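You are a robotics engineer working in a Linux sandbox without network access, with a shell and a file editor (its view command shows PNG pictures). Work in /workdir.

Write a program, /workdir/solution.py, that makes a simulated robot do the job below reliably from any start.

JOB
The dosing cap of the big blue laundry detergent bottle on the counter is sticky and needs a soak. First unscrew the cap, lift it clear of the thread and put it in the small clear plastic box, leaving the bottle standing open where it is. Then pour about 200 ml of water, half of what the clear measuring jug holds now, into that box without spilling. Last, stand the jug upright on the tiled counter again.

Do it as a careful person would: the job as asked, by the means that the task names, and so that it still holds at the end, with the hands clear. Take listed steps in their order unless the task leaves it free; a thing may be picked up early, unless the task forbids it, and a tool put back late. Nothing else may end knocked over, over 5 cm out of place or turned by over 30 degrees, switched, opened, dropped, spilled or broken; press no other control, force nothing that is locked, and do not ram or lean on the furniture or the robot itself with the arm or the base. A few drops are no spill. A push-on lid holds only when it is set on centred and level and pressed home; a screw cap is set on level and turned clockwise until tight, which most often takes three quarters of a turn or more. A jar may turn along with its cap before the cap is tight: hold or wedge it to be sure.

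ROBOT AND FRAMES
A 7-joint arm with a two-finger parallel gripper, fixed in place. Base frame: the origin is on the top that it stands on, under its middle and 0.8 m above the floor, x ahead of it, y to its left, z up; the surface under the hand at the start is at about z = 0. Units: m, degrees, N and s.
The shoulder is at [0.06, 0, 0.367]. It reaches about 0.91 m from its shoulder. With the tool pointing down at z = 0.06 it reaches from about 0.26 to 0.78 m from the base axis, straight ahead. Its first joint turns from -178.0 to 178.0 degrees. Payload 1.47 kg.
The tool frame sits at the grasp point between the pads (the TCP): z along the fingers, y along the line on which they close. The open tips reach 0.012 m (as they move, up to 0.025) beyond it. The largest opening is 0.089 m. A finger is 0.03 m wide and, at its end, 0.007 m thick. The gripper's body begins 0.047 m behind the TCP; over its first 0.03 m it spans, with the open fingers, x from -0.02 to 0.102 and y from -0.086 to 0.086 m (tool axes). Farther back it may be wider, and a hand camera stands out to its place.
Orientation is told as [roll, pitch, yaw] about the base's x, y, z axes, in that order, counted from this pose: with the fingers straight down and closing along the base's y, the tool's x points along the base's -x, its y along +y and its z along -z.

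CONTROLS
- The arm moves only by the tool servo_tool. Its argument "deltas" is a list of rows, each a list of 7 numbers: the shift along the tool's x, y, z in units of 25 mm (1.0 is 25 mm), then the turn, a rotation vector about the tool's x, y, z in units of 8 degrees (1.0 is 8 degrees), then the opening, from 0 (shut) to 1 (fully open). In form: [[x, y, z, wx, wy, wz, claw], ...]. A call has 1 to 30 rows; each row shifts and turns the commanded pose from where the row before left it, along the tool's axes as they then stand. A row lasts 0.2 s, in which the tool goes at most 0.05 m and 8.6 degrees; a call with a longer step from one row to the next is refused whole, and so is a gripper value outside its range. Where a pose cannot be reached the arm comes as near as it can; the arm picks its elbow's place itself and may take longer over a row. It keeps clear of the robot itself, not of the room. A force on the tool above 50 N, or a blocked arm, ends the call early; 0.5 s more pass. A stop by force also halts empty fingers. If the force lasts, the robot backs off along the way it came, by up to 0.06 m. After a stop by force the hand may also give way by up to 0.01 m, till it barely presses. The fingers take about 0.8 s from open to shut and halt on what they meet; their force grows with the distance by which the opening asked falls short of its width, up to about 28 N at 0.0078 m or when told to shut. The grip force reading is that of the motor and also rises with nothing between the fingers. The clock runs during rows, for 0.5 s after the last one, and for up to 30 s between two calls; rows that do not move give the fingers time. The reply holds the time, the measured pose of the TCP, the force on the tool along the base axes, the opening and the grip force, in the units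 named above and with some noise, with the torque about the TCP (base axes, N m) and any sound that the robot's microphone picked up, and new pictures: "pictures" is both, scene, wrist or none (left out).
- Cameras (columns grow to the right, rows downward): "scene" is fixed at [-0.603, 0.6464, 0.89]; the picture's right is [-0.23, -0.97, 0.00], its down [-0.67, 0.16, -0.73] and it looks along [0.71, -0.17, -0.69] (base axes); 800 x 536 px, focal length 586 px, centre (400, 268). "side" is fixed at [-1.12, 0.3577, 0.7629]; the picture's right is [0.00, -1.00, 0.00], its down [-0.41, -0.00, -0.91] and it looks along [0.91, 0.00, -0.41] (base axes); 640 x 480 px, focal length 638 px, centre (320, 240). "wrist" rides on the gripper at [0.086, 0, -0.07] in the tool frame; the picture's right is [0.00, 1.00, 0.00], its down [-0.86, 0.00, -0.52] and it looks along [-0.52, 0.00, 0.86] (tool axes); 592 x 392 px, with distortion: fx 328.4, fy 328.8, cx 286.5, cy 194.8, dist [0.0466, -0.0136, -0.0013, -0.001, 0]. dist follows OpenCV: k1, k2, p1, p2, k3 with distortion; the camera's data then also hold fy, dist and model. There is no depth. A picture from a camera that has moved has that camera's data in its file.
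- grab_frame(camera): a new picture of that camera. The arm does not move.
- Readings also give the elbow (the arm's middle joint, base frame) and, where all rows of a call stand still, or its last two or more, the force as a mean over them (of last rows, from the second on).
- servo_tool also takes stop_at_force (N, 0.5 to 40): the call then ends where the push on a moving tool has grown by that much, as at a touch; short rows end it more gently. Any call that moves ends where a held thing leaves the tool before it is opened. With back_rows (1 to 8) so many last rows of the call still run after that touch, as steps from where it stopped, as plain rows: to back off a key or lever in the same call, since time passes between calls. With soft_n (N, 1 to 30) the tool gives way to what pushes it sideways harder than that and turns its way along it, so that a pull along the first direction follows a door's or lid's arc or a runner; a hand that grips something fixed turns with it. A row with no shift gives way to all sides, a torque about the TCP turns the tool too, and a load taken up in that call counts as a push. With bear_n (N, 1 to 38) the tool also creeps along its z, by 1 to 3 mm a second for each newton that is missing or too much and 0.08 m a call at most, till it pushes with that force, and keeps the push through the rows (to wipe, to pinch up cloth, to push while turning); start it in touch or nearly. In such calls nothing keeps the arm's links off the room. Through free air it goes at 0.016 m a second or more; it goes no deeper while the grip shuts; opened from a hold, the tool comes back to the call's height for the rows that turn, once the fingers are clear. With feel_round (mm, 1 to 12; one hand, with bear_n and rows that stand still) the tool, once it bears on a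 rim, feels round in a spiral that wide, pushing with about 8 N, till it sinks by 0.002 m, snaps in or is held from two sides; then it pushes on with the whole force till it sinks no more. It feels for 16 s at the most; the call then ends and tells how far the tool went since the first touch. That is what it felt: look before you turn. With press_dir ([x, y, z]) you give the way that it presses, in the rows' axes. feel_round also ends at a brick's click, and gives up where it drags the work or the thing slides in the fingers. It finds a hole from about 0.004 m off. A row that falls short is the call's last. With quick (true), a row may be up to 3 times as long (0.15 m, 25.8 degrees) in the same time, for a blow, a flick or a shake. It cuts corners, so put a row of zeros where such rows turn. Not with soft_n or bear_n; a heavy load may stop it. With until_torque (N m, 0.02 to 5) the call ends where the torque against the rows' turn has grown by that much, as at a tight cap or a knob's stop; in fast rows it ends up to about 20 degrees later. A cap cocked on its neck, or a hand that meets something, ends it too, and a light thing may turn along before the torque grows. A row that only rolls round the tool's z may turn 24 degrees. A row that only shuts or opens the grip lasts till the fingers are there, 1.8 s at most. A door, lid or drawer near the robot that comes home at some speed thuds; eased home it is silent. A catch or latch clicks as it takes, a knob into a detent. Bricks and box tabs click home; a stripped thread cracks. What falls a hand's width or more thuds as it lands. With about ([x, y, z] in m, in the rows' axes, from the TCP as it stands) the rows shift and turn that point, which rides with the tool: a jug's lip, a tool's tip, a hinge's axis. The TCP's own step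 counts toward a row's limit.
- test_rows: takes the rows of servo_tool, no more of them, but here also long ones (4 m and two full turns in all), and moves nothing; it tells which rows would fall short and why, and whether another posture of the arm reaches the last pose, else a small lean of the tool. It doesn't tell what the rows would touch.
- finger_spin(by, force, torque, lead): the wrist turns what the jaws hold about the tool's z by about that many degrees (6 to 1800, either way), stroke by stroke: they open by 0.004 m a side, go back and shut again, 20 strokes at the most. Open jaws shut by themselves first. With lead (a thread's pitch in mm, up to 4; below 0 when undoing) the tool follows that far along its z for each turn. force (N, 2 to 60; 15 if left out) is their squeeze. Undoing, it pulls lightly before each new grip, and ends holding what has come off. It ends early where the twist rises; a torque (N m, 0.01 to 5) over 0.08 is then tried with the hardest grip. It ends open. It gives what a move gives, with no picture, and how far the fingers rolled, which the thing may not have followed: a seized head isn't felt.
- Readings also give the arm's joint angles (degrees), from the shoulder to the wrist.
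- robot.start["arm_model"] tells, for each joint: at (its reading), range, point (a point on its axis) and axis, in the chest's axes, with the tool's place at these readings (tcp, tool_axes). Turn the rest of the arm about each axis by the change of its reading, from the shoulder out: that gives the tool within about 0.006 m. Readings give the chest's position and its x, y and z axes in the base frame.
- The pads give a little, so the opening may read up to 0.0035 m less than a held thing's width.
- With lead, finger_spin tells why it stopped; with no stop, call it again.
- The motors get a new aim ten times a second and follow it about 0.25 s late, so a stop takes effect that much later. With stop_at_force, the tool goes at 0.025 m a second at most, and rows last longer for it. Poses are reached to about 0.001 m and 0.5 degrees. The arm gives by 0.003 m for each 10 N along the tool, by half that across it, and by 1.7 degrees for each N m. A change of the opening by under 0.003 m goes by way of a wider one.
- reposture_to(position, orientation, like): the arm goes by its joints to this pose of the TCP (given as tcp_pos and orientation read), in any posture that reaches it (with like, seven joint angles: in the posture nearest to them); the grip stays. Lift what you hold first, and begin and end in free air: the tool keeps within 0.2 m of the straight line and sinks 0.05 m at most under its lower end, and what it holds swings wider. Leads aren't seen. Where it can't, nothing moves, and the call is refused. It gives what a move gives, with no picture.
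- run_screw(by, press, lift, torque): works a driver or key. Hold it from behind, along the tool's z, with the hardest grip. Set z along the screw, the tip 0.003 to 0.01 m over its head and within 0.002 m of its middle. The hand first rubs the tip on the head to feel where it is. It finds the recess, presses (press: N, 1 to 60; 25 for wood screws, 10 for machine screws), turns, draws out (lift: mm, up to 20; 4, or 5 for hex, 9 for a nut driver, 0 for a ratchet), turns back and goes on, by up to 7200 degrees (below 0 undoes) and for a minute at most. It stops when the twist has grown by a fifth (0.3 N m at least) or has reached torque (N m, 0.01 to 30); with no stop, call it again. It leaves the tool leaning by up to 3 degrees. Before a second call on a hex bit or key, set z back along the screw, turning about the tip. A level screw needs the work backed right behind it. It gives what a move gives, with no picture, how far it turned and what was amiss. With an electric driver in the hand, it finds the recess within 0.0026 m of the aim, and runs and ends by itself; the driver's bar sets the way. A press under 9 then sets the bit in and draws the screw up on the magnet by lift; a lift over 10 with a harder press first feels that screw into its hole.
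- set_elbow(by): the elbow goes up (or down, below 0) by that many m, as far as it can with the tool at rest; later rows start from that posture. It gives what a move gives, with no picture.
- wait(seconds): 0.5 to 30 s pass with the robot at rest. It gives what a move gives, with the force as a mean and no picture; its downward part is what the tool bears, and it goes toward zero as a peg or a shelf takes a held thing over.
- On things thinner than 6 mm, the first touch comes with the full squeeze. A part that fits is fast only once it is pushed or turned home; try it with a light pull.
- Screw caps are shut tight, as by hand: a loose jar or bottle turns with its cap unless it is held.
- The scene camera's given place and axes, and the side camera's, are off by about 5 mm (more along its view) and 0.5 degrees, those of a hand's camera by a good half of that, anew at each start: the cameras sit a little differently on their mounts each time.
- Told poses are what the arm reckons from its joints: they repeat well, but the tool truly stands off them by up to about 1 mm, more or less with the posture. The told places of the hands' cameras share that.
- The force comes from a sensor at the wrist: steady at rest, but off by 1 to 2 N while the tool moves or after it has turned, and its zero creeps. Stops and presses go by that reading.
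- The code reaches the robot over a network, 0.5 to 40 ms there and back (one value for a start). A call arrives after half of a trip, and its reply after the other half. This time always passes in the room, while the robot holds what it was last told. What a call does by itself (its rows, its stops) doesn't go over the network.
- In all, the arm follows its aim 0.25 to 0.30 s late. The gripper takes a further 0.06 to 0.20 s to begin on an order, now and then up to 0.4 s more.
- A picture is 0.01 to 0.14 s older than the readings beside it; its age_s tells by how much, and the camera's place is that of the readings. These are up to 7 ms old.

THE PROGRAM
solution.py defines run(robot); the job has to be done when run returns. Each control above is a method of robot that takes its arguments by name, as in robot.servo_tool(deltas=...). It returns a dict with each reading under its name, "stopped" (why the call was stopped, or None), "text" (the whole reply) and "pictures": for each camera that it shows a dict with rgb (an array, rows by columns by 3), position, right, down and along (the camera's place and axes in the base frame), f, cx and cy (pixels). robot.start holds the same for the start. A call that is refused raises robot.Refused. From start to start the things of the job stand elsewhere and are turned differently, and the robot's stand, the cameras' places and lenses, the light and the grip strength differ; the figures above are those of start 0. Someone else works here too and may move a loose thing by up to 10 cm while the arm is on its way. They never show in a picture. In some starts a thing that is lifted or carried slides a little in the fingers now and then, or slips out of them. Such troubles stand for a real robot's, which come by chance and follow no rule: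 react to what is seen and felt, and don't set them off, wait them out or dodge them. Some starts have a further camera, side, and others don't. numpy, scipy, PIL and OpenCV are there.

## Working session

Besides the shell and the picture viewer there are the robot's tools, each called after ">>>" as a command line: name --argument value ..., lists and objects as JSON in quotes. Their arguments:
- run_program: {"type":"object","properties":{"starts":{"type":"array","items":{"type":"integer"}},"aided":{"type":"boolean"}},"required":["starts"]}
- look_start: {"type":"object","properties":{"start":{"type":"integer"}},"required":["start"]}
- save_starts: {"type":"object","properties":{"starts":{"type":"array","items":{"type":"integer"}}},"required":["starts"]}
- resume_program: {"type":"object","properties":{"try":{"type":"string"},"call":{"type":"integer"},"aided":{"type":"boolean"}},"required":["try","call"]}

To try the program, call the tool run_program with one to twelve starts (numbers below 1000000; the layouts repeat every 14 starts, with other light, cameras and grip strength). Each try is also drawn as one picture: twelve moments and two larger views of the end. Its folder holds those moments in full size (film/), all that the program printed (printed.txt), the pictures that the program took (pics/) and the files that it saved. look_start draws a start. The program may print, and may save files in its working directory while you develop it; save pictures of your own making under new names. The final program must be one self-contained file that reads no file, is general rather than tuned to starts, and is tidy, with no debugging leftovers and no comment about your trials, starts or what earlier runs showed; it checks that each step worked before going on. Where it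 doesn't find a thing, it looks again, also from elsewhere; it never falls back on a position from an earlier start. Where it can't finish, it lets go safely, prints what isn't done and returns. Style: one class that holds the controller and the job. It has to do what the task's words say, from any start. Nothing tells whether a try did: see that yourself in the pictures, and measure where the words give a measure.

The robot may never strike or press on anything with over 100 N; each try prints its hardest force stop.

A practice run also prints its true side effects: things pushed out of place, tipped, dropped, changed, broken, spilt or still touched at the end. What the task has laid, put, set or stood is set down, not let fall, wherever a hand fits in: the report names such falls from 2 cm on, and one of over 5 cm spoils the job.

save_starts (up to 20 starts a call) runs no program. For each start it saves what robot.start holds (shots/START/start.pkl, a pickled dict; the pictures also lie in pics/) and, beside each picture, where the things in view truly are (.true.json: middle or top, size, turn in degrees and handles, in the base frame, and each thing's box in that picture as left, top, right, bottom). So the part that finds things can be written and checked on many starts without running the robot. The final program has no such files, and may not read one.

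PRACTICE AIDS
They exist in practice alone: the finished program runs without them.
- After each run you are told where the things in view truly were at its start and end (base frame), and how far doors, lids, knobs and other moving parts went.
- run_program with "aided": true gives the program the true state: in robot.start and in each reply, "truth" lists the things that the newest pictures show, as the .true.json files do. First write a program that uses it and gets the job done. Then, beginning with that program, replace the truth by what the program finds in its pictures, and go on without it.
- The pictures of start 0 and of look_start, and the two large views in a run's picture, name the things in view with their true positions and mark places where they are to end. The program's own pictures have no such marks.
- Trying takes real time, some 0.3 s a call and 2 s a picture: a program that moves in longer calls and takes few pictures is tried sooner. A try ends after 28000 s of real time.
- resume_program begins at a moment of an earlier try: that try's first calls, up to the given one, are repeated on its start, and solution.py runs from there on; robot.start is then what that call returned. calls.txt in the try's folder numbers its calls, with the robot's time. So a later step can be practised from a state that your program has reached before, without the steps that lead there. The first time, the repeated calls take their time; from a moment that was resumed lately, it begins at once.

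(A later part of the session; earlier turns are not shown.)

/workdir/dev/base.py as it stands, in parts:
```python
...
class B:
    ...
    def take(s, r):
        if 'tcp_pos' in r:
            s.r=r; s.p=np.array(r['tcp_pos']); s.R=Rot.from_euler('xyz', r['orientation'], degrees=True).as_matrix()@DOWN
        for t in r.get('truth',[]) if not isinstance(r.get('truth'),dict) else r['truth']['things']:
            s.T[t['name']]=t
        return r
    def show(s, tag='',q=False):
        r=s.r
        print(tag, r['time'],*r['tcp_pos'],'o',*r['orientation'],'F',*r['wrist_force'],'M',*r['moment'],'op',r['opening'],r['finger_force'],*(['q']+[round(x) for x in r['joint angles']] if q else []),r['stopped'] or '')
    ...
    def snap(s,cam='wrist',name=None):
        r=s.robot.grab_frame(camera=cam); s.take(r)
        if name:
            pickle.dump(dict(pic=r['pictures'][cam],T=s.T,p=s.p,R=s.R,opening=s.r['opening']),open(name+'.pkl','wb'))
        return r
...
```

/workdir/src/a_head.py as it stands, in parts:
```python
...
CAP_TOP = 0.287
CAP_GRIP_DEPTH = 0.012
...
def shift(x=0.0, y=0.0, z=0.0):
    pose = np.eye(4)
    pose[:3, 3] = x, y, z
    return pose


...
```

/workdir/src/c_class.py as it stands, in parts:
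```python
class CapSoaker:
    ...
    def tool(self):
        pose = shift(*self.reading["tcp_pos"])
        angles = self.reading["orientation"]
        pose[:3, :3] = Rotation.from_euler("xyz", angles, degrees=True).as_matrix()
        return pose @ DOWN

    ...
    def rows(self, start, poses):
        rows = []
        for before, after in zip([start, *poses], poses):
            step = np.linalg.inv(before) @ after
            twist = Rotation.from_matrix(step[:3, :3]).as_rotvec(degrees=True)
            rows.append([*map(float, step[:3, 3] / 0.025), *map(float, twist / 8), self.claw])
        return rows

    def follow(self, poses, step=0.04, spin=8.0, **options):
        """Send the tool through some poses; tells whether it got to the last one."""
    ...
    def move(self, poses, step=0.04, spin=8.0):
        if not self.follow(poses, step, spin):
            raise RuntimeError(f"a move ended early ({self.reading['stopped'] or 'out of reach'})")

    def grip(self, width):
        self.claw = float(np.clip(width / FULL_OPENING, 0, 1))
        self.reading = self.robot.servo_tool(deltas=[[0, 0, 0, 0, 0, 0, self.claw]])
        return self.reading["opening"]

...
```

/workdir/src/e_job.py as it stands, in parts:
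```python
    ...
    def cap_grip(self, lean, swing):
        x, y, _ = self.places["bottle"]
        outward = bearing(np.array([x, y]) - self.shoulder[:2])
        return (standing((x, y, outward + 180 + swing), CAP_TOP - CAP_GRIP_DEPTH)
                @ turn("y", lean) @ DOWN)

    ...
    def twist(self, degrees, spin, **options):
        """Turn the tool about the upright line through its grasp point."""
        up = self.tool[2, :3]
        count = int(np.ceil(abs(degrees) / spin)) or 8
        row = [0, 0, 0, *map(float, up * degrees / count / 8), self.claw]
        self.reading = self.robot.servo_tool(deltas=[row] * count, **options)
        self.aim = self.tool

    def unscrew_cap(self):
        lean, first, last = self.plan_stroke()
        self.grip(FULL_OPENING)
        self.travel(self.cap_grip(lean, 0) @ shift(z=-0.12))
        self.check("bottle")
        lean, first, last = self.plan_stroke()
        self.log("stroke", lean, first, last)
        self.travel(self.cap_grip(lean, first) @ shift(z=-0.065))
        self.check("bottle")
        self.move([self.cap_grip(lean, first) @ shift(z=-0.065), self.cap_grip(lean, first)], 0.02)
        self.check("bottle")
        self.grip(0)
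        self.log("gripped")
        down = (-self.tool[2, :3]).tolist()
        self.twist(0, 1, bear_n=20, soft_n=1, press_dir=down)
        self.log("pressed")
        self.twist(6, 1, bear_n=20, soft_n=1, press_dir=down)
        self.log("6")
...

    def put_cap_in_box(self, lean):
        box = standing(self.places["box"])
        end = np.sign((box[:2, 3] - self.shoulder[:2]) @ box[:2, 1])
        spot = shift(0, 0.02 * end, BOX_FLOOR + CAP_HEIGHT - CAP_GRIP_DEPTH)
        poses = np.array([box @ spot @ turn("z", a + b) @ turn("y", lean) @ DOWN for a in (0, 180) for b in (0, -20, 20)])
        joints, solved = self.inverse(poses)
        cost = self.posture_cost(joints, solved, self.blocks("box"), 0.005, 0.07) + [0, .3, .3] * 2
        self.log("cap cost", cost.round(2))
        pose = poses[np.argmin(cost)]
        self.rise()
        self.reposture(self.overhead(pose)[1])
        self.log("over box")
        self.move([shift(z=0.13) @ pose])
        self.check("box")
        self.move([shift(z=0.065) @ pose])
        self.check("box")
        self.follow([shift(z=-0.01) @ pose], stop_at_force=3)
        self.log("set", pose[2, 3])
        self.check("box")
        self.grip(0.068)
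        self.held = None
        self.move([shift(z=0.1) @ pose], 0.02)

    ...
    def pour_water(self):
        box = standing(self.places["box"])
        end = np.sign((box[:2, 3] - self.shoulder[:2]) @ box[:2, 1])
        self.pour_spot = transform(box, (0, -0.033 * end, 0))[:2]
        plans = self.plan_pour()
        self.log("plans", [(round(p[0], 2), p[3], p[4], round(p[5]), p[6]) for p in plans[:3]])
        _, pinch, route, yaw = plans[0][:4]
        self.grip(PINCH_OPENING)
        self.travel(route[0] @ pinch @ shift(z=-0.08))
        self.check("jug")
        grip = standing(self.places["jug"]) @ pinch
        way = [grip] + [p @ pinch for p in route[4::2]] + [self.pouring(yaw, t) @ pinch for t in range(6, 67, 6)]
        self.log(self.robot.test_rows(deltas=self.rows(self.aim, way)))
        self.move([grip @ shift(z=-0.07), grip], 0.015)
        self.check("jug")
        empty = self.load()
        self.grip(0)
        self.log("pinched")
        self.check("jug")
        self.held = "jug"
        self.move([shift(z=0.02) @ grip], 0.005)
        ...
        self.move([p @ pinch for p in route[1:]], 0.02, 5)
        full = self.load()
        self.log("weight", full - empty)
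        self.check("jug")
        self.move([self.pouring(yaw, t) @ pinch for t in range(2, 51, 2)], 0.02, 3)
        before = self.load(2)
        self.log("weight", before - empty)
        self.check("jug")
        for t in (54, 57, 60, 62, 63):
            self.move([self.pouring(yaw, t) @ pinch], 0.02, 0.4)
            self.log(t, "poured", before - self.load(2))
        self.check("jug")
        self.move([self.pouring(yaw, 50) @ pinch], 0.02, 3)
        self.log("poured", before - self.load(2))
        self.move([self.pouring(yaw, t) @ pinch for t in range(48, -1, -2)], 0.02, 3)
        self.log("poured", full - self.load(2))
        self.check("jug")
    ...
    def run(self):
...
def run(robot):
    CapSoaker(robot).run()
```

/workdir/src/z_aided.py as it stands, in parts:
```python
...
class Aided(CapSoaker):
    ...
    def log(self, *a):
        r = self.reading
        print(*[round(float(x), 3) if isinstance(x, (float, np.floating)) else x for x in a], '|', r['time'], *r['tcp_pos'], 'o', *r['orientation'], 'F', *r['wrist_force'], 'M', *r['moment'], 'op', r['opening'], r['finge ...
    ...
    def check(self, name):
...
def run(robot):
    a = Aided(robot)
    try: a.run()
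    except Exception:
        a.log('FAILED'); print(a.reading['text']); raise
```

```bash
cd /workdir && for s in 2 9; do sed -n '1,/stopped.: None/p' runs/009_start$s/printed.txt | sed 's/ q .*//' | cut -c1-210; done
```

```text
stroke 60 -33 33 | 17.7 0.0136 0.7567 0.3346 o 0.0 60.0 -86.2 F -1.6 -1.8 2.0 M -0.13 -0.13 -0.22 op 0.0889 0.1
gripped | 27.3 0.008 0.8604 0.2746 o 0.2 60.0 -119.3 F -1.4 -4.6 4.0 M -0.28 0.1 -0.09 op 0.0577 27.9
pressed | 29.4 0.0078 0.8599 0.2745 o 0.0 60.1 -119.5 F -0.6 2.2 18.9 M -0.05 0.06 -0.05 op 0.0577 27.6
6 | 31.2 0.0061 0.8598 0.2746 o 0.1 60.0 -114.6 F -1.0 -0.9 20.3 M -0.17 0.0 -0.68 op 0.0577 27.2
30 | 33.4 0.0022 0.8586 0.2745 o 0.2 59.8 -90.2 F -1.7 -1.0 19.2 M -0.08 -0.24 -0.71 op 0.0577 27.8
MOVED bottle [-6.0e-03 -1.0e-03  1.7e+01] | 33.4 0.0022 0.8586 0.2745 o 0.2 59.8 -90.2 F -1.7 -1.0 19.2 M -0.08 -0.24 -0.71 op 0.0577 27.8
turned 66 | 34.9 0.0005 0.8573 0.2758 o 0.8 59.1 -52.9 F -1.1 2.3 -4.5 M 0.31 0.13 -0.23 op 0.0577 28.0
turned 126 | 43.5 -0.003 0.8567 0.281 o 2.1 58.4 -58.0 F 0.1 0.3 -5.2 M -0.02 0.03 -0.24 op 0.0573 28.1
turned 132 | 44.3 -0.0039 0.8565 0.2813 o 2.4 58.5 -51.6 F 0.9 0.9 -4.0 M 0.05 0.23 -0.15 op 0.0573 27.5
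turned 192 | 53.0 -0.0038 0.8547 0.2836 o 4.2 58.6 -56.2 F 0.7 -0.3 -3.4 M -0.35 -0.04 -0.25 op 0.0581 27.9
turned 198 | 53.8 -0.0053 0.8555 0.284 o 4.7 58.5 -49.7 F 1.4 0.7 -1.8 M -0.06 -0.07 -0.21 op 0.0581 27.5
turned 258 | 62.3 -0.0073 0.8546 0.2852 o 5.8 57.1 -55.2 F 0.0 1.3 -3.8 M 0.0 -0.11 -0.26 op 0.0581 27.0
turned 264 | 63.1 -0.0077 0.8547 0.2856 o 6.3 56.9 -48.6 F 1.2 1.3 -3.5 M 0.0 -0.21 -0.21 op 0.0581 27.5
turned 324 | 71.8 -0.0117 0.8554 0.2967 o 8.8 56.3 -52.5 F -0.5 2.8 1.6 M 0.07 -0.16 -0.24 op 0.0585 27.4
MOVED bottle [-2.0e-02  1.0e-02  2.5e+01] | 71.8 -0.0117 0.8554 0.2967 o 8.8 56.3 -52.5 F -0.5 2.8 1.6 M 0.07 -0.16 -0.24 op 0.0585 27.4
   in hand 7 lid [-7. -0. 23.] 2
lifted | 73.8 -0.0148 0.8542 0.3252 o 8.0 55.9 -52.8 F 0.1 0.1 -0.2 M 0.01 0.02 0.02 op 0.0585 27.4
   in hand 8 lid [-8. -1. 23.] 2
cap cost [4.49 2.51  inf  inf  inf  inf] | 73.8 -0.0148 0.8542 0.3252 o 8.0 55.9 -52.8 F 0.1 0.1 -0.2 M 0.01 0.02 0.02 op 0.0585 27.4
over box | 80.1 0.3665 0.5906 0.4 o 0.0 60.0 -97.8 F -0.2 -0.6 1.2 M -0.11 0.0 -0.02 op 0.0581 26.5
   in hand 9 lid [-8. -1. 23.] 7
   in hand 10 lid [-8. -1. 24.] 7
set 0.034 | 87.3 0.3667 0.5893 0.0494 o 0.1 60.0 -98.1 F -0.2 0.2 1.0 M -0.04 -0.03 -0.01 op 0.0577 24.3
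   in hand 11 lid [-8. -0. 24.] 6
MOVED box [ 0.003 -0.003 -1.   ] | 94.0 0.3304 0.5519 0.2638 o -0.1 20.0 -116.4 F -0.7 -0.5 0.9 M 0.04 -0.06 -0.02 op 0.0885 0.0
plans [(np.float64(0.7), np.int64(180), (90, -1, 25), -179, np.int64(0)), (np.float64(0.77), np.int64(165), (90, -1, 25), -194, np.int64(0)), (np.float64(0.81), np.int64(180), (70, -1, 25), -179, np.int64(0))] 
{'stopped': None, 'text': 'every row is in reach', 'every row is in reach': '', 'truth': [{'name': 'laundry detergent', 'centre': [-0.017, 0.872, 0.142], 'size': [0.165, 0.092, 0.283], 'yaw': 68.0, 'tilt': 0, '
stroke 0 -105 105 | 14.0 0.3785 0.0561 0.3953 o 0.0 0.0 -169.9 F 0.2 0.4 -0.1 M -0.03 0.06 -0.02 op 0.0888 0.0
gripped | 21.7 0.3789 0.056 0.2757 o 0.0 0.1 85.1 F 0.5 0.2 0.6 M -0.01 0.07 -0.01 op 0.058 27.6
pressed | 23.9 0.379 0.056 0.2757 o 0.2 0.1 85.2 F -1.1 0.2 19.2 M 0.0 0.02 -0.01 op 0.058 28.1
6 | 25.7 0.379 0.056 0.2757 o 0.2 0.1 89.7 F -0.9 -0.6 20.7 M 0.06 0.01 -0.64 op 0.058 28.3
30 | 27.9 0.3792 0.0562 0.276 o 0.0 0.1 114.8 F 0.2 -0.7 21.9 M 0.01 0.08 -0.09 op 0.058 27.5
turned 90 | 30.1 0.3756 0.0561 0.2768 o 0.0 -0.8 175.0 F -1.4 0.1 -3.0 M -0.26 -0.08 -0.04 op 0.058 28.0
turned 150 | 32.3 0.3739 0.0567 0.2774 o -0.1 -0.7 -124.9 F -1.5 -0.2 -2.5 M -0.06 0.1 -0.07 op 0.058 27.8
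turned 210 | 34.6 0.3725 0.0567 0.278 o 0.0 -0.8 -64.9 F -0.5 1.1 -3.2 M 0.15 0.16 -0.05 op 0.058 27.3
turned 270 | 46.1 0.3728 0.0563 0.2796 o 0.3 -0.5 144.9 F -1.3 -1.8 -1.9 M 0.0 0.1 -0.07 op 0.058 27.3
turned 330 | 48.2 0.3731 0.0561 0.2843 o 0.4 -0.6 -154.9 F 0.3 0.3 0.3 M -0.04 0.1 -0.01 op 0.058 27.7
turned 390 | 50.4 0.3724 0.0557 0.2915 o 0.4 -0.6 -94.8 F 0.2 0.4 0.1 M -0.05 0.04 -0.02 op 0.058 27.6
MOVED bottle [-6.e-03 -1.e-03  8.e+00] | 50.4 0.3724 0.0557 0.2915 o 0.4 -0.6 -94.8 F 0.2 0.4 0.1 M -0.05 0.04 -0.02 op 0.058 27.6
   in hand 7 lid [ 1.  0. 10.] 0
lifted | 52.6 0.3726 0.0561 0.3299 o 0.5 -0.6 -94.9 F 0.0 0.0 0.1 M -0.01 0.0 0.0 op 0.058 27.5
   in hand 8 lid [ 1.  0. 10.] 0
cap cost [0.88 1.02 2.23 0.72 1.02 1.02] | 52.6 0.3726 0.0561 0.3299 o 0.5 -0.6 -94.9 F 0.0 0.0 0.1 M -0.01 0.0 0.0 op 0.058 27.5
over box | 57.1 0.3087 0.3671 0.4004 o -0.2 -0.1 -167.6 F 0.2 0.0 0.1 M 0.02 0.05 0.0 op 0.058 27.7
   in hand 9 lid [ 1. -0. 10.] 1
   in hand 10 lid [1. 0. 9.] 1
set 0.034 | 64.0 0.3085 0.3665 0.0382 o -0.1 0.0 -168.2 F 0.3 -0.1 1.0 M 0.0 0.09 0.02 op 0.058 28.0
   in hand 11 lid [ 2. -0. 10.] 0
plans [(np.float64(0.25), np.int64(330), (90, -1, 25), 42, np.int64(0)), (np.float64(0.3), np.int64(315), (90, -1, 25), 27, np.int64(0)), (np.float64(0.39), np.int64(330), (90, -1, 12), 42, np.int64(0))] | 73.2
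{'stopped': None, 'text': 'every row is in reach', 'every row is in reach': '', 'truth': [{'name': 'laundry detergent', 'centre': [0.373, 0.056, 0.142], 'size': [0.165, 0.092, 0.283], 'yaw': 104.0, 'tilt': 0, '
```

```bash
cd /workdir && python3 - <<'EOF'
s=open('src/e_job.py').read()
a=s.index("        self.move([self.cap_grip(lean, first) @ shift(z=-0.065), self.cap_grip(lean, first)], 0.02)")
b=s.index("    def put_cap_in_box")
s=s[:a]+'''        self.move([self.cap_grip(lean, first) @ shift(z=-d) for d in (0.065, 0.03)], 0.02)
        self.log("near")
        self.follow([self.cap_grip(lean, first)], stop_at_force=6)
        self.log("at")
        self.check("bottle")
        self.grip(0)
        self.log("gripped")
        down = (-self.tool[2, :3]).tolist()
        self.twist(0, 1, bear_n=33, soft_n=1, press_dir=down)
        self.log("pressed")
        self.twist(6, 1, bear_n=33, soft_n=2, press_dir=down)
        self.log("6")
        self.twist(24, 3, bear_n=33, soft_n=3, press_dir=down)
        self.log("30")
        self.check("bottle")
        turned = 30
        while turned < 900:
            self.grip(0.075)
            self.aim = self.tool
            self.move([self.cap_grip(lean, first + 30 if turned == 30 else last)])
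            self.check("bottle")
            self.move([self.cap_grip(lean, a) for a in np.linspace(first + 30 if turned == 30 else last, first, 4)[1:]])
            self.log("back")
            self.grip(0)
            self.move([shift(z=0.004 * (a - first) / 360) @ self.cap_grip(lean, a) for a in np.linspace(first, last, 4)[1:]])
            turned += last - first
            self.log("turned", turned)
            if turned > 300 and self.follow([shift(z=0.012) @ self.aim], stop_at_force=5):
                break
            self.log("pulled")
        self.held = "cap"
        self.check("bottle")
        self.follow([shift(z=CAP_TOP - CAP_GRIP_DEPTH + 0.055 - self.tool[2, 3]) @ self.tool], stop_at_force=8)
        self.log("lifted")
        self.check("bottle")
        return lean

'''+s[b:]
s=s.replace("self.log(self.robot.test_rows(deltas=self.rows(self.aim, way)))","self.log(self.robot.test_rows(deltas=self.rows(self.aim, way))['text'])")
s=s.replace("[(round(p[0], 2), p[3], p[4], round(p[5]), p[6]) for p in plans[:3]]","[(round(float(p[0]), 2), int(p[3]), p[4], round(p[5]), int(p[6])) for p in plans[:1]]")
s=s.replace("for t in (54, 57, 60, 62, 63):","for t in (54, 57, 60, 62, 64, 64, 64):")
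open('src/e_job.py','w').write(s)
s=open('src/z_aided.py').read()
s=s.replace("    try: a.run()\n","    import sys; sys.stdout = open('log.txt', 'w', buffering=1)\n    try: a.run()\n")
open('src/z_aided.py','w').write(s)
EOF
cat src/a_head.py src/c_class.py src/e_job.py src/z_aided.py > solution.py
```

```text
(no output)
```

>>> run_program --starts '[0,16,5,6,10,13]' --aided true

```text
start 0: the program crashed; ended at 32 s after 23 calls; force stops 0; side effects: laundry detergent is still touched; picture: runs/010_start0/film.png
truly, at the start (base frame, m): laundry detergent middle [0.08, 0.755, 0.142], turned 124.0 degrees; lid middle [0.08, 0.755, 0.267], turned 124.0 degrees; clear plastic box middle [0.297, 0.586, 0.03], turned -78.0 degrees; measuring jug middle [0.169, 0.389, 0.073], turned -78.0 degrees; tiled counter top [0.24, 0.25, 0.0], turned -90.0 degrees; bottle cap middle [0.504, 0.376, 0.229], turned -140.0 degrees; bottle cap middle [0.592, 0.417, 0.319], turned -125.0 degrees; shoe soap bottle middle [0.504, 0.376, 0.117], turned -140.0 degrees
truly, at the end (base frame, m): laundry detergent middle [0.084, 0.759, 0.142], turned 135.0 degrees; lid middle [0.084, 0.759, 0.267], turned 151.0 degrees; clear plastic box middle [0.297, 0.586, 0.03], turned -78.0 degrees; measuring jug middle [0.169, 0.389, 0.073], turned -78.0 degrees; tiled counter top [0.24, 0.25, 0.0], turned -90.0 degrees; dark grey rag middle [0.139, 0.965, 0.007], its own corners [[0.185, 1.049, 0.006], [0.139, 0.863, 0.009], [0.172, 0.872, 0.005], [0.174, 1.064, 0.002]], 57% lying open; clear lid middle [0.296, 0.591, 0.003], turned -78.0 degrees; spray head middle [0.419, 0.883, 0.305], turned to 0.0 degrees (shut -25.0, open 30.0); left insole heel middle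 [0.17, 1.114, 0.005], turned to -2.6 degrees (shut -75.0, open 75.0)
truly, parts that move: right insole heel turns from -75 (shut) to 75 (open) degrees: 0 at the start, 0 to 0 on the way, 0 at the end; right insole toe turns from -75 (shut) to 75 (open) degrees: -0 at the start, -0 to -0 on the way, -0 at the end; spray head turns from -25 (shut) to 30 (open) degrees: 0 at the start, 0 to 0 on the way, 0 at the end; tap gooseneck turns from -20 (shut) to 15 (open) degrees: 0 at the start, 0 to 0 on the way, 0 at the end; left insole heel turns from -75 (shut) to 75 (open) degrees: -2.6 at the start, -2.6 to -2.6 on the way, -2.6 at the end
Traceback (most recent call last):
  File "solution.py", line 665, in run
    try: a.run()
         ~~~~~^^
  File "solution.py", line 612, in run
    lean = self.unscrew_cap()
  File "solution.py", line 451, in unscrew_cap
    self.move([self.cap_grip(lean, first + 30 if turned == 30 else last)])
    ~~~~~~~~~^^^^^^^^^^^^^^^^^^^^^^^^^^^^^^^^^^^^^^^^^^^^^^^^^^^^^^^^^^^^^
  File "solution.py", line 223, in move
    raise RuntimeError(f"a move ended early ({self.reading['stopped'] or 'out of reach'})")
RuntimeError: a move ended early (out of reach)

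start 16: the program ran to its end; ended at 216 s after 128 calls; force stops 0; side effects: none; picture: runs/010_start16/film.png
truly, at the start (base frame, m): laundry detergent middle [0.008, 0.861, 0.142], turned 26.0 degrees; lid middle [0.008, 0.861, 0.267], turned 26.0 degrees; clear plastic box middle [0.347, 0.586, 0.03], turned -78.0 degrees; measuring jug middle [0.121, 0.406, 0.073], turned -1.0 degrees; tiled counter top [0.29, 0.25, 0.0], turned -90.0 degrees
truly, at the end (base frame, m): laundry detergent middle [0.008, 0.867, 0.142], turned 36.0 degrees; lid middle [0.37, 0.592, 0.028], turned -20.0 degrees; clear plastic box middle [0.353, 0.589, 0.03], turned -85.0 degrees; measuring jug middle [0.12, 0.407, 0.073], turned -3.0 degrees; tiled counter top [0.29, 0.25, 0.0], turned -90.0 degrees; bottle cap middle [0.554, 0.376, 0.229], turned -140.0 degrees; bottle cap middle [0.642, 0.417, 0.319], turned -125.0 degrees; spray head middle [0.469, 0.883, 0.305], turned to 0.0 degrees (shut -25.0, open 30.0); clear lid middle [0.346, 0.591, 0.002], turned -78.0 degrees; tap gooseneck middle [0.567, 0.894, 0.404], turned to 0.0 degrees (shut -20.0, open 15.0); shoe soap bottle middle [0.554, 0.376, 0.117], turned -140.0 degrees; big water bottle middle [0.642, 0.417, 0.162], turned -125.0 degrees; green basin middle [0.551, 0.625, 0.04], turned -90.0 degrees
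truly, parts that move: right insole heel turns from -75 (shut) to 75 (open) degrees: 0 at the start, 0 to 0 on the way, 0 at the end; spray head turns from -25 (shut) to 30 (open) degrees: 0 at the start, 0 to 0 on the way, 0 at the end; tap gooseneck turns from -20 (shut) to 15 (open) degrees: 0 at the start, 0 to 0 on the way, 0 at the end; right insole toe turns from -75 (shut) to 75 (open) degrees: -0 at the start, -0 to -0 on the way, -0 at the end; left insole heel turns from -75 (shut) to 75 (open) degrees: -2.6 at the start, -2.6 to -2.6 on the way, -2.6 at the end; tap spout turns from -70 (shut) to 70 (open) degrees: 0 at the start, 0 to 0 on the way, 0 at the end; tap lever turns from 0 (shut) to 90 (open) degrees: 0 at the start, 0 to 0 on the way, 0 at the end

start 5: the program crashed; ended at 5 s after 4 calls; force stops 0; side effects: none; picture: runs/010_start5/film.png
truly, at the start (base frame, m): laundry detergent middle [0.133, 0.345, 0.142], turned 59.0 degrees; lid middle [0.133, 0.345, 0.267], turned 59.0 degrees; clear plastic box middle [0.347, 0.186, 0.03], turned -78.0 degrees; measuring jug middle [0.089, -0.228, 0.073], turned 108.0 degrees; tiled counter top [0.29, -0.15, 0.0], turned -90.0 degrees; spray switch middle [0.449, 0.487, 0.325], turned to -0.0 degrees (shut 0.0, open 22.0); spray head middle [0.469, 0.483, 0.305], turned to 0.0 degrees (shut -25.0, open 30.0); tap gooseneck middle [0.567, 0.494, 0.404], turned to 0.0 degrees (shut -20.0, open 15.0)
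truly, at the end (base frame, m): laundry detergent middle [0.133, 0.345, 0.142], turned 59.0 degrees; lid middle [0.133, 0.345, 0.267], turned 59.0 degrees; clear plastic box middle [0.347, 0.186, 0.03], turned -78.0 degrees; measuring jug middle [0.089, -0.228, 0.073], turned 108.0 degrees; tiled counter top [0.29, -0.15, 0.0], turned -90.0 degrees; tile cleaner bottle trigger middle [0.497, -0.456, 0.225], turned to -0.0 degrees (shut 0.0, open 20.0); bottle cap middle [0.554, -0.024, 0.229], turned -140.0 degrees; bottle cap middle [0.642, 0.017, 0.319], turned -125.0 degrees; right insole middle [0.287, -0.214, 0.005], turned 2.0 degrees
truly, parts that move: spray switch turns from 0 (shut) to 22 (open) degrees: -0 at the start, -0 to -0 on the way, -0 at the end; spray head turns from -25 (shut) to 30 (open) degrees: 0 at the start, 0 to 0 on the way, 0 at the end; tap gooseneck turns from -20 (shut) to 15 (open) degrees: 0 at the start, 0 to 0 on the way, 0 at the end; tap spout turns from -70 (shut) to 70 (open) degrees: 0 at the start, 0 to 0 on the way, 0 at the end; tap lever turns from 0 (shut) to 90 (open) degrees: 0 at the start, 0 to 0 on the way, 0 at the end; tile cleaner bottle trigger turns from 0 (shut) to 20 (open) degrees: -0 at the start, -0 to -0 on the way, -0 at the end
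Traceback (most recent call last):
  File "solution.py", line 665, in run
    try: a.run()
         ~~~~~^^
  File "solution.py", line 610, in run
    self.travel(self.viewpoint((*self.places[name][:2], z), d))
    ~~~~~~~~~~~^^^^^^^^^^^^^^^^^^^^^^^^^^^^^^^^^^^^^^^^^^^^^^^^
  File "solution.py", line 271, in travel
    self.reposture(self.overhead(pose)[1])
    ~~~~~~~~~~~~~~^^^^^^^^^^^^^^^^^^^^^^^^
  File "solution.py", line 242, in reposture
    self.reading = self.robot.reposture_to(
                   ~~~~~~~~~~~~~~~~~~~~~~~^
Refused: it found no way there; nothing moved

start 6: the program crashed; ended at 38 s after 26 calls; force stops 0; side effects: none; picture: runs/010_start6/film.png
truly, at the start (base frame, m): laundry detergent middle [0.012, -0.219, 0.142], turned 144.0 degrees; lid middle [0.012, -0.219, 0.267], turned 144.0 degrees; clear plastic box middle [0.347, -0.314, 0.03], turned -78.0 degrees; measuring jug middle [0.036, -0.62, 0.073], turned 32.0 degrees; tiled counter top [0.29, -0.65, 0.0], turned -90.0 degrees; spray head middle [0.469, -0.017, 0.305], turned to 0.0 degrees (shut -25.0, open 30.0); bottle cap middle [0.554, -0.524, 0.229], turned -140.0 degrees; bottle cap middle [0.642, -0.483, 0.319], turned -125.0 degrees; tap gooseneck middle [0.566, -0.006, 0.404], turned to 0.0 degrees (shut -20.0, open 15.0)
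truly, at the end (base frame, m): laundry detergent middle [0.012, -0.22, 0.142], turned 151.0 degrees; lid middle [0.012, -0.22, 0.267], turned 152.0 degrees; clear plastic box middle [0.347, -0.314, 0.03], turned -78.0 degrees; measuring jug middle [0.036, -0.62, 0.073], turned 32.0 degrees; tiled counter top [0.29, -0.65, 0.0], turned -90.0 degrees; dark grey rag middle [0.189, 0.065, 0.007], its own corners [[0.234, 0.149, 0.006], [0.189, -0.037, 0.009], [0.222, -0.028, 0.005], [0.224, 0.164, 0.002]], 57% lying open; clear lid middle [0.346, -0.309, 0.003], turned -78.0 degrees
truly, parts that move: spray head turns from -25 (shut) to 30 (open) degrees: 0 at the start, 0 to 0 on the way, 0 at the end; tap gooseneck turns from -20 (shut) to 15 (open) degrees: 0 at the start, 0 to 0 on the way, 0 at the end; right insole heel turns from -75 (shut) to 75 (open) degrees: 0 at the start, 0 to 0 on the way, 0 at the end; tap lever turns from 0 (shut) to 90 (open) degrees: 0 at the start, 0 to 0 on the way, 0 at the end
Traceback (most recent call last):
  File "solution.py", line 665, in run
    try: a.run()
         ~~~~~^^
  File "solution.py", line 612, in run
    lean = self.unscrew_cap()
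  File "solution.py", line 451, in unscrew_cap
    self.move([self.cap_grip(lean, first + 30 if turned == 30 else last)])
    ~~~~~~~~~^^^^^^^^^^^^^^^^^^^^^^^^^^^^^^^^^^^^^^^^^^^^^^^^^^^^^^^^^^^^^
  File "solution.py", line 223, in move
    raise RuntimeError(f"a move ended early ({self.reading['stopped'] or 'out of reach'})")
RuntimeError: a move ended early (out of reach)

start 10: the program ran to its end; ended at 222 s after 120 calls; force stops 0; side effects: none; picture: runs/010_start10/film.png
truly, at the start (base frame, m): laundry detergent middle [0.581, 0.513, 0.142], turned 39.0 degrees; lid middle [0.581, 0.513, 0.267], turned 39.0 degrees; clear plastic box middle [0.66, 0.169, 0.03], turned -123.0 degrees; measuring jug middle [0.217, 0.141, 0.073], turned 6.0 degrees; tiled counter top [0.382, -0.028, 0.0], turned -135.0 degrees; right insole heel middle [0.256, 0.0, 0.003], turned to 0.0 degrees (shut -75.0, open 75.0); shoelace middle [0.207, -0.123, 0.002]; right insole middle [0.334, -0.072, 0.005], turned -43.0 degrees; shoelace middle [0.104, -0.224, 0.002]; right insole toe middle [0.408, -0.135, 0.002], turned to -0.0 degrees (shut -75.0, open 75.0); sponge middle [0.272, -0.293, 0.016]; dial middle [0.191, -0.332, 0.048], turned to 0.0 degrees (shut 0.0, open 355.0); kitchen timer middle [0.191, -0.332, 0.017], turned -145.0 degrees; yellow-green cloth middle [0.444, -0.243, 0.007], its own corners [[0.466, -0.126, 0.001], [0.324, -0.253, 0.001], [0.424, -0.358, 0.001], [0.563, -0.225, 0.005]], 70% lying open; tile cleaner bottle trigger middle [0.312, -0.391, 0.225], turned to -0.0 degrees (shut 0.0, open 20.0)
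truly, at the end (base frame, m): laundry detergent middle [0.58, 0.514, 0.142], turned 40.0 degrees; lid middle [0.677, 0.156, 0.028], turned 17.0 degrees; clear plastic box middle [0.661, 0.169, 0.03], turned -123.0 degrees; measuring jug middle [0.215, 0.143, 0.073], turned 3.0 degrees; tiled counter top [0.382, -0.028, 0.0], turned -135.0 degrees; bottle cap middle [0.658, -0.126, 0.229], turned 175.0 degrees; bottle cap middle [0.749, -0.159, 0.319], turned -170.0 degrees; spray head middle [0.956, 0.293, 0.305], turned to 0.0 degrees (shut -25.0, open 30.0); clear lid middle [0.662, 0.173, 0.002], turned -123.0 degrees; shoe soap bottle middle [0.658, -0.126, 0.117], turned 175.0 degrees; tap gooseneck middle [1.033, 0.232, 0.404], turned to 0.0 degrees (shut -20.0, open 15.0); big water bottle middle [0.749, -0.159, 0.162], turned -170.0 degrees; green basin middle [0.831, 0.052, 0.04], turned -135.0 degrees
truly, parts that move: right insole heel turns from -75 (shut) to 75 (open) degrees: 0 at the start, 0 to 0 on the way, 0 at the end; right insole toe turns from -75 (shut) to 75 (open) degrees: -0 at the start, -0 to -0 on the way, -0 at the end; dial turns from 0 (shut) to 355 (open) degrees: 0 at the start, 0 to 0 on the way, 0 at the end; tile cleaner bottle trigger turns from 0 (shut) to 20 (open) degrees: -0 at the start, -0 to -0 on the way, -0 at the end; spray head turns from -25 (shut) to 30 (open) degrees: 0 at the start, 0 to 0 on the way, 0 at the end; tap gooseneck turns from -20 (shut) to 15 (open) degrees: 0 at the start, 0 to 0 on the way, 0 at the end; tap spout turns from -70 (shut) to 70 (open) degrees: 0 at the start, 0 to 0 on the way, 0 at the end; tap lever turns from 0 (shut) to 90 (open) degrees: 0 at the start, 0 to 0 on the way, 0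 at the end

start 13: the program crashed; ended at 38 s after 25 calls; force stops 0; side effects: none; picture: runs/010_start13/film.png
truly, at the start (base frame, m): laundry detergent middle [0.439, 0.032, 0.142], turned -21.0 degrees; lid middle [0.439, 0.032, 0.267], turned -21.0 degrees; clear plastic box middle [0.313, 0.347, 0.03], turned 12.0 degrees; measuring jug middle [0.723, 0.04, 0.073], turned -21.0 degrees; tiled counter top [0.65, 0.29, 0.0], turned 0.0 degrees
truly, at the end (base frame, m): laundry detergent middle [0.439, 0.032, 0.142], turned -21.0 degrees; lid middle [0.439, 0.032, 0.267], turned 7.0 degrees; clear plastic box middle [0.313, 0.347, 0.03], turned 12.0 degrees; measuring jug middle [0.723, 0.04, 0.073], turned -21.0 degrees; tiled counter top [0.65, 0.29, 0.0], turned 0.0 degrees; right insole heel middle [0.719, 0.181, 0.003], turned to 0.0 degrees (shut -75.0, open 75.0); clear lid middle [0.309, 0.346, 0.003], turned 12.0 degrees
truly, parts that move: right insole heel turns from -75 (shut) to 75 (open) degrees: 0 at the start, 0 to 0 on the way, 0 at the end; spray head turns from -25 (shut) to 30 (open) degrees: 0 at the start, 0 to 0 on the way, 0 at the end; tap gooseneck turns from -20 (shut) to 15 (open) degrees: 0 at the start, 0 to 0 on the way, 0 at the end; tap lever turns from 0 (shut) to 90 (open) degrees: 0 at the start, 0 to 0 on the way, 0 at the end
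Traceback (most recent call last):
  File "solution.py", line 665, in run
    try: a.run()
         ~~~~~^^
  File "solution.py", line 612, in run
    lean = self.unscrew_cap()
  File "solution.py", line 451, in unscrew_cap
    self.move([self.cap_grip(lean, first + 30 if turned == 30 else last)])
    ~~~~~~~~~^^^^^^^^^^^^^^^^^^^^^^^^^^^^^^^^^^^^^^^^^^^^^^^^^^^^^^^^^^^^^
  File "solution.py", line 223, in move
    raise RuntimeError(f"a move ended early ({self.reading['stopped'] or 'out of reach'})")
RuntimeError: a move ended early (out of reach)
```

```bash
cd /workdir; for s in 0 6 13; do echo == $s; sed -n '1,/FAILED/p' runs/010_start$s/log.txt | sed 's/ q .*//' | grep -v MOVED | cut -c1-150; done; for s in 16 10; do echo == $s;  cat runs/010_start$s/log.txt | sed 's/ q .*//' | egrep -v '^(back|pulled)' | sed '/poured\|weight\|MOVED\|plans\|reach\|cost/s/|.*//' | cut -c1-130; done
```

```text
== 0
stroke 20 -39 39 | 14.6 0.0805 0.7134 0.3884 o -0.3 20.2 -91.7 F 0.2 1.0 0.4 M -0.15 0.04 0.02 op 0.0888 0.2
near | 18.6 0.0744 0.7469 0.3038 o -0.1 19.9 -130.5 F 0.7 1.3 0.7 M -0.22 0.12 0.0 op 0.0888 0.0
at | 20.3 0.0803 0.7547 0.2755 o -0.1 19.9 -130.5 F 0.1 0.0 -0.3 M 0.0 0.0 0.0 op 0.0888 0.1
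gripped | 22.3 0.0798 0.755 0.2759 o -0.1 20.0 -130.5 F -1.9 1.9 0.0 M -0.06 -0.1 -0.08 op 0.0572 27.7
pressed | 24.4 0.0798 0.7549 0.2756 o -0.1 20.3 -130.7 F 0.1 -1.9 31.0 M -0.16 0.07 -0.01 op 0.0572 27.7
6 | 26.7 0.0799 0.7548 0.2756 o -0.3 20.3 -126.0 F -0.7 0.1 1.1 M -0.04 -0.05 -0.08 op 0.0572 27.6
30 | 28.9 0.0832 0.7588 0.2758 o -0.3 21.5 -103.2 F 1.8 -5.0 31.3 M -0.18 -0.2 -0.41 op 0.0572 27.6
FAILED | 32.1 0.0847 0.7534 0.2467 o 0.7 18.0 -99.5 F 2.5 -5.2 6.9 M -0.1 -0.3 -0.14 op 0.0772 4.6
== 6
stroke 0 -105 105 | 19.1 0.0125 -0.2194 0.3941 o 0.4 -0.1 77.6 F -0.9 1.9 -0.4 M -0.28 -0.13 -0.01 op 0.0888 0.0
near | 24.5 0.0122 -0.2193 0.3052 o 0.0 0.6 -27.4 F 0.0 -1.1 0.2 M 0.16 -0.01 0.0 op 0.0888 0.0
at | 26.3 0.0113 -0.2188 0.2752 o 0.0 0.5 -27.4 F 0.4 0.1 0.2 M -0.01 0.06 0.0 op 0.0888 0.0
gripped | 28.2 0.0115 -0.2185 0.2749 o 0.1 0.6 -27.4 F 0.1 0.1 0.1 M 0.0 0.02 0.0 op 0.0576 27.1
pressed | 30.4 0.0115 -0.2185 0.2739 o 0.2 0.2 -27.3 F -1.1 1.3 32.2 M 0.04 0.03 -0.09 op 0.0576 27.5
6 | 32.1 0.0115 -0.2185 0.269 o 0.3 0.2 -22.5 F -0.2 -0.4 28.3 M -0.12 0.02 -0.49 op 0.058 28.4
30 | 34.3 0.0112 -0.2194 0.2589 o -0.7 0.5 1.3 F -1.4 1.0 32.3 M -0.39 0.03 -0.7 op 0.0568 26.7
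FAILED | 37.5 0.0142 -0.2122 0.2569 o 2.0 -0.7 4.1 F -0.3 1.2 -0.7 M -0.16 -0.04 -0.01 op 0.0752 0.0
== 13
stroke 0 -105 105 | 19.4 0.4388 0.0328 0.395 o 0.1 0.0 -175.1 F 0.4 -0.4 -0.8 M 0.06 0.06 0.0 op 0.0887 0.1
near | 24.9 0.4387 0.033 0.3054 o 0.1 -0.1 80.0 F 0.2 -0.3 -0.4 M 0.05 0.03 0.0 op 0.0887 0.2
at | 26.7 0.4384 0.0329 0.2751 o 0.1 -0.1 80.0 F 0.0 -0.1 0.1 M 0.01 -0.01 0.0 op 0.0887 0.1
gripped | 28.6 0.4391 0.0328 0.2757 o -0.1 -0.2 80.0 F 3.3 -0.8 -0.2 M 0.04 0.08 0.02 op 0.0568 27.1
pressed | 30.9 0.4393 0.0329 0.2756 o -0.1 -0.2 80.1 F -0.8 -1.3 32.5 M 0.03 0.08 0.06 op 0.0568 27.9
6 | 32.6 0.4392 0.0327 0.2746 o -0.1 -0.2 84.9 F -0.7 -0.2 32.3 M 0.01 0.09 -0.68 op 0.0568 27.4
30 | 34.8 0.4391 0.0327 0.2746 o 0.0 0.0 109.7 F -0.8 -1.4 32.4 M 0.03 0.07 -0.12 op 0.0568 27.0
FAILED | 37.8 0.431 0.0314 0.2545 o 1.4 -0.9 110.3 F 0.4 0.1 -0.3 M 0.01 0.05 0.0 op 0.0748 0.0
== 16
stroke 60 -33 33 | 15.8 0.0144 0.7576 0.335 o -0.8 59.9 -87.2 F 0.1 0.2 0.0 M 0.0 0.03 -0.04 op 0.0888 0.0
near | 23.0 -0.0046 0.8384 0.2902 o 0.1 59.9 -119.3 F -0.2 0.0 0.4 M -0.03 0.01 -0.09 op 0.0888 0.0
at | 24.7 0.0077 0.8609 0.2753 o -0.1 59.9 -119.4 F 0.0 -0.1 -0.1 M 0.03 0.0 0.0 op 0.0888 0.0
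gripped | 26.6 0.0084 0.8605 0.2753 o 0.2 60.0 -119.3 F 1.8 -1.8 0.1 M 0.04 0.0 0.02 op 0.0576 27.8
pressed | 29.2 0.0087 0.8595 0.2751 o 0.0 60.5 -119.6 F 0.8 -0.6 1.7 M -0.01 0.0 -0.03 op 0.0576 28.2
6 | 31.0 0.0089 0.8622 0.2752 o -0.2 60.8 -114.5 F 2.7 -4.5 27.6 M -0.14 0.2 -0.39 op 0.0576 28.0
30 | 33.6 0.0098 0.8622 0.2756 o -0.3 61.3 -90.4 F 0.4 0.9 0.0 M -0.01 0.1 0.12 op 0.0576 28.0
MOVED bottle [0.e+00 3.e-03 5.e+00] 
turned 96 | 42.0 0.0112 0.8645 0.2768 o -0.6 59.9 -54.2 F 2.6 2.8 1.9 M -0.03 0.23 0.03 op 0.0573 27.5
MOVED bottle [0.e+00 1.e-03 3.e+00] 
turned 162 | 51.6 0.0112 0.8649 0.2758 o -0.2 60.3 -53.8 F 3.2 1.3 0.4 M -0.12 0.07 0.06 op 0.0576 27.1
turned 228 | 61.3 0.011 0.8664 0.2767 o -0.9 60.1 -54.6 F 2.2 1.9 2.2 M -0.3 0.35 0.02 op 0.0573 28.2
turned 294 | 70.8 0.0105 0.8668 0.2762 o 0.3 60.0 -53.1 F 3.5 -0.1 0.8 M -0.06 -0.04 0.07 op 0.0576 27.7
turned 360 | 80.3 0.0094 0.8674 0.2758 o -0.2 59.8 -53.9 F 3.4 -0.7 0.7 M -0.05 -0.05 0.07 op 0.0573 27.5
   in hand 12 lid [-4. -2.  6.] 0
lifted | 83.6 0.0091 0.8675 0.3307 o -0.2 59.8 -53.9 F 0.0 0.0 0.0 M 0.0 -0.01 -0.01 op 0.0573 27.6
   in hand 13 lid [-3. -2.  6.] 0
cap cost [4.49 2.51  inf  inf  inf  inf] 
over box | 89.9 0.3662 0.5903 0.3997 o 0.2 59.9 -97.9 F -0.4 0.0 0.0 M -0.02 -0.05 -0.06 op 0.0573 27.1
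   in hand 14 lid [-5.  1.  4.] 0
   in hand 15 lid [-5.  1.  5.] 0
set 0.034 | 97.3 0.3668 0.5905 0.0458 o 0.3 59.9 -97.9 F 0.0 -0.1 1.0 M -0.04 -0.03 -0.01 op 0.0573 27.5
   in hand 16 lid [-5. -0.  5.] 1
MOVED box [ 4.e-03  3.e-03 -6.e+00] 
plans [(0.69, 180, (90, -1, 25), -179, 0)] 
every row is in reach 
pinched | 121.6 0.1077 0.4624 0.1234 o -4.3 25.3 -3.0 F 0.0 -0.4 -0.1 M 0.16 0.0 0.06 op 0.0072 28.1
MOVED jug [-3.e-03  1.e-03 -2.e+00] 
weight 5.59 
   in hand 22 measuring jug [-33. -52.  44.] 0
weight 5.39 
   in hand 23 measuring jug [-34. -52.  44.] 1
weight 5.28 
   in hand 24 measuring jug [-34. -53.  43.] 50
54 poured 0.14 
57 poured 0.21 
60 poured 0.74 
62 poured 1.27 
64 poured 1.62 
64 poured 1.8 
64 poured 1.85 
   in hand 25 measuring jug [-33. -53.  44.] 64
poured 1.95 
poured 1.74 
   in hand 26 measuring jug [-34. -53.  44.] 1
down | 197.9 0.1097 0.4636 0.1236 o -4.6 24.9 -3.4 F 0.4 0.0 -2.9 M 0.21 0.0 0.0 op 0.0072 28.3
== 10
stroke 20 -60 60 | 18.6 0.5535 0.4825 0.3889 o 0.0 20.1 -135.3 F -0.2 0.5 0.6 M -0.1 -0.01 -0.02 op 0.0889 0.2
near | 23.0 0.5717 0.5158 0.3036 o -0.2 20.0 164.7 F 0.4 -0.1 1.4 M 0.02 0.13 -0.01 op 0.0889 0.0
at | 24.8 0.5814 0.5134 0.2747 o -0.2 20.0 164.8 F 0.1 0.3 0.2 M -0.04 0.0 0.0 op 0.0889 0.0
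gripped | 26.7 0.5814 0.5136 0.2747 o -0.3 20.0 164.6 F -0.1 0.1 0.1 M 0.0 -0.04 0.0 op 0.057 27.8
pressed | 28.9 0.5815 0.5137 0.2746 o -0.3 20.0 164.6 F -0.2 -1.1 30.4 M -0.04 -0.17 0.17 op 0.057 27.5
6 | 30.6 0.5816 0.5136 0.2729 o -0.2 19.5 169.4 F -0.1 0.6 32.2 M -0.06 0.01 -0.68 op 0.0567 27.3
30 | 33.3 0.5816 0.5139 0.273 o -0.1 19.6 -165.9 F -0.9 -0.2 1.0 M -0.08 -0.1 -0.03 op 0.0567 26.6
turned 150 | 43.8 0.5798 0.5142 0.2768 o -0.2 20.3 -75.5 F -1.1 5.2 -1.6 M 0.01 -0.1 -0.08 op 0.057 28.0
turned 270 | 56.3 0.5798 0.5142 0.2765 o 0.1 20.0 -75.2 F -2.4 -0.1 -1.4 M -0.13 -0.17 -0.06 op 0.0577 28.1
turned 390 | 68.6 0.58 0.5138 0.2765 o -0.1 20.1 -75.6 F -1.2 2.1 -1.3 M -0.11 -0.14 -0.04 op 0.0581 27.6
   in hand 10 lid [-3.  1.  6.] 0
lifted | 72.0 0.58 0.5131 0.3302 o 0.0 20.0 -75.6 F 0.0 -0.1 0.0 M 0.0 -0.01 0.0 op 0.0581 28.0
   in hand 11 lid [-3.  1.  5.] 0
cap cost [0.68 0.98 0.99 1.94  inf 1.39] 
over box | 75.8 0.6761 0.1595 0.3996 o 0.1 20.0 -122.9 F 0.4 -0.3 0.5 M 0.03 0.07 0.03 op 0.0581 27.6
   in hand 12 lid [-3.  0.  5.] 0
   in hand 13 lid [-3.  1.  5.] 0
set 0.034 | 83.6 0.6769 0.1572 0.0344 o 0.2 20.0 -123.0 F 0.3 -0.5 0.8 M 0.09 -0.03 0.0 op 0.0581 27.2
   in hand 14 lid [-3.  1.  6.] 0
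plans [(5.49, 135, (70, -1, 25), -231, 10)] 
every row is in reach 
pinched | 112.9 0.2164 0.1931 0.1227 o -4.5 25.2 -16.2 F -0.8 -0.8 -1.8 M 0.02 0.06 0.04 op 0.0073 28.1
MOVED jug [-2.e-03  1.e-03 -3.e+00] 
weight 5.64 
   in hand 20 measuring jug [-33. -48.  44.] 1
weight 2.92 
   in hand 21 measuring jug [-32. -47.  44.] 0
weight 3.72 
   in hand 22 measuring jug [-31. -47.  44.] 50
54 poured 0.1 
57 poured 0.17 
60 poured 0.62 
62 poured 1.25 
64 poured 1.36 
64 poured 1.54 
64 poured 1.64 
   in hand 23 measuring jug [-31. -47.  44.] 63
poured 2.05 
poured 1.81 
   in hand 24 measuring jug [-32. -47.  44.] 0
down | 203.3 0.2162 0.1959 0.1227 o -4.4 25.0 -16.1 F -0.3 -0.3 -3.8 M 0.26 -0.08 -0.04 op 0.0073 27.1
```

```bash
cd /workdir && tail -9 runs/010_start0/calls.txt; cat > dev/e2.py <<'EOF'
def run(robot):
    b=B(robot); b.claw=0
    def x():
        print('     ',[l for l in b.r['text'].split('\n') if l.split(':')[0] not in ('time','tcp_pos','orientation','wrist_force','moment','opening','finger_force','joint angles','elbow','chest position','chest axes')])
    def tr():
        b.snap('wrist'); l=b.T['lid'];d=b.T['laundry detergent'];print('   lid',l['centre'],l['yaw'],'bot',d['centre'],d['yaw'],d['tilt'])
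    b.show()
    def tw(a,n,**k):
        up=b.R[2]
        b.take(robot.servo_tool(deltas=[[0,0,0,*map(float,up*a/8),0]]*n,press_dir=(-up).tolist(),**k)); b.show(); x()
    tw(0,8,bear_n=33,soft_n=1)
    tw(1,6,bear_n=33,soft_n=2)
    tw(3,8,bear_n=33,soft_n=3);tr()
    b.grip(0.85); b.show(); x()
    b.grip(0.85,2); b.show(); x()
    b.grip(0.85,2); b.show(); x()
EOF
cat dev/base.py dev/e2.py > solution.py
```

```text
15 20.3 s servo_tool
16 20.4 s grab_frame
17 22.3 s servo_tool
18 24.4 s servo_tool
19 26.7 s servo_tool
20 28.9 s servo_tool
21 28.9 s grab_frame
22 30.9 s servo_tool
23 32.1 s servo_tool
```

>>> resume_program --try "010_start0" --call 17 --aided true

```text
start 0: the program ran to its end; ended at 33 s after 7 calls; force stops 0; side effects: none; picture: runs/011_start0/film.png
truly, at the start (base frame, m): laundry detergent middle [0.08, 0.755, 0.142], turned 124.0 degrees; lid middle [0.08, 0.755, 0.267], turned 124.0 degrees; clear plastic box middle [0.297, 0.586, 0.03], turned -78.0 degrees; measuring jug middle [0.169, 0.389, 0.073], turned -78.0 degrees; tiled counter top [0.24, 0.25, 0.0], turned -90.0 degrees; bottle cap middle [0.504, 0.376, 0.229], turned -140.0 degrees; bottle cap middle [0.592, 0.417, 0.319], turned -125.0 degrees; shoe soap bottle middle [0.504, 0.376, 0.117], turned -140.0 degrees
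truly, at the end (base frame, m): laundry detergent middle [0.084, 0.759, 0.142], turned 134.0 degrees; lid middle [0.084, 0.759, 0.267], turned 151.0 degrees; clear plastic box middle [0.297, 0.586, 0.03], turned -78.0 degrees; measuring jug middle [0.169, 0.389, 0.073], turned -78.0 degrees; tiled counter top [0.24, 0.25, 0.0], turned -90.0 degrees; dark grey rag middle [0.139, 0.965, 0.007], its own corners [[0.185, 1.049, 0.006], [0.139, 0.863, 0.009], [0.172, 0.872, 0.005], [0.174, 1.064, 0.002]], 57% lying open; spray head middle [0.419, 0.883, 0.305], turned to 0.0 degrees (shut -25.0, open 30.0); clear lid middle [0.296, 0.591, 0.003], turned -78.0 degrees
truly, parts that move: right insole heel turns from -75 (shut) to 75 (open) degrees: 0 at the start, 0 to 0 on the way, 0 at the end; right insole toe turns from -75 (shut) to 75 (open) degrees: -0 at the start, -0 to -0 on the way, -0 at the end; spray head turns from -25 (shut) to 30 (open) degrees: 0 at the start, 0 to 0 on the way, 0 at the end; tap gooseneck turns from -20 (shut) to 15 (open) degrees: 0 at the start, 0 to 0 on the way, 0 at the end
 22.3 0.0798 0.7551 0.2758 o -0.1 20.0 -130.5 F -1.9 1.9 0.0 M -0.06 -0.1 -0.08 op 0.0572 27.6 
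 24.4 0.0796 0.7551 0.2757 o -0.1 20.3 -130.7 F 0.1 -1.9 31.0 M -0.16 0.07 -0.01 op 0.0572 28.3 
      ['mean force: [-0.49, -4.18, 21.28]', "joints allow a turn about the tool's z of: [140.0, -230.0]"]
 26.7 0.0797 0.755 0.2757 o -0.3 20.3 -126.0 F -0.7 0.1 1.1 M -0.04 -0.05 -0.08 op 0.0572 27.9 stopped in row 6: the arm was blocked; the commanded pose is now the measured one
      ["joints allow a turn about the tool's z of: [150.0, -230.0]", 'stops so far: 1', 'stopped in row 6: the arm was blocked; the commanded pose is now the measured one']
 28.9 0.0835 0.7585 0.2757 o -0.3 21.4 -103.0 F 2.6 -5.8 31.6 M -0.25 -0.16 -0.37 op 0.0572 27.7 
      ["joints allow a turn about the tool's z of: [180.0, -210.0]", 'stops so far: 1']
   lid [0.084, 0.759, 0.267] 151.0 bot [0.084, 0.759, 0.142] 134.0 0
 30.9 0.0835 0.7584 0.2757 o -0.4 21.4 -103.2 F 0.0 -0.1 -0.4 M 0.04 0.0 0.0 op 0.0752 0.0 
      ['mean force: [0.16, 0.06, -0.12]', "joints allow a turn about the tool's z of: [180.0, -200.0]", 'stops so far: 1']
 31.9 0.0836 0.7584 0.2758 o -0.4 21.4 -103.2 F 0.1 -0.1 -0.6 M 0.04 0.0 0.01 op 0.0752 0.1 
      ['mean force: [0.12, -0.06, -0.58]', "joints allow a turn about the tool's z of: [180.0, -200.0]", 'stops so far: 1']
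 32.9 0.0835 0.7584 0.2758 o -0.4 21.4 -103.2 F 0.1 0.0 -0.6 M 0.03 0.0 0.0 op 0.0752 0.1 
      ['mean force: [0.03, -0.05, -0.55]', "joints allow a turn about the tool's z of: [180.0, -200.0]", 'stops so far: 1']
```

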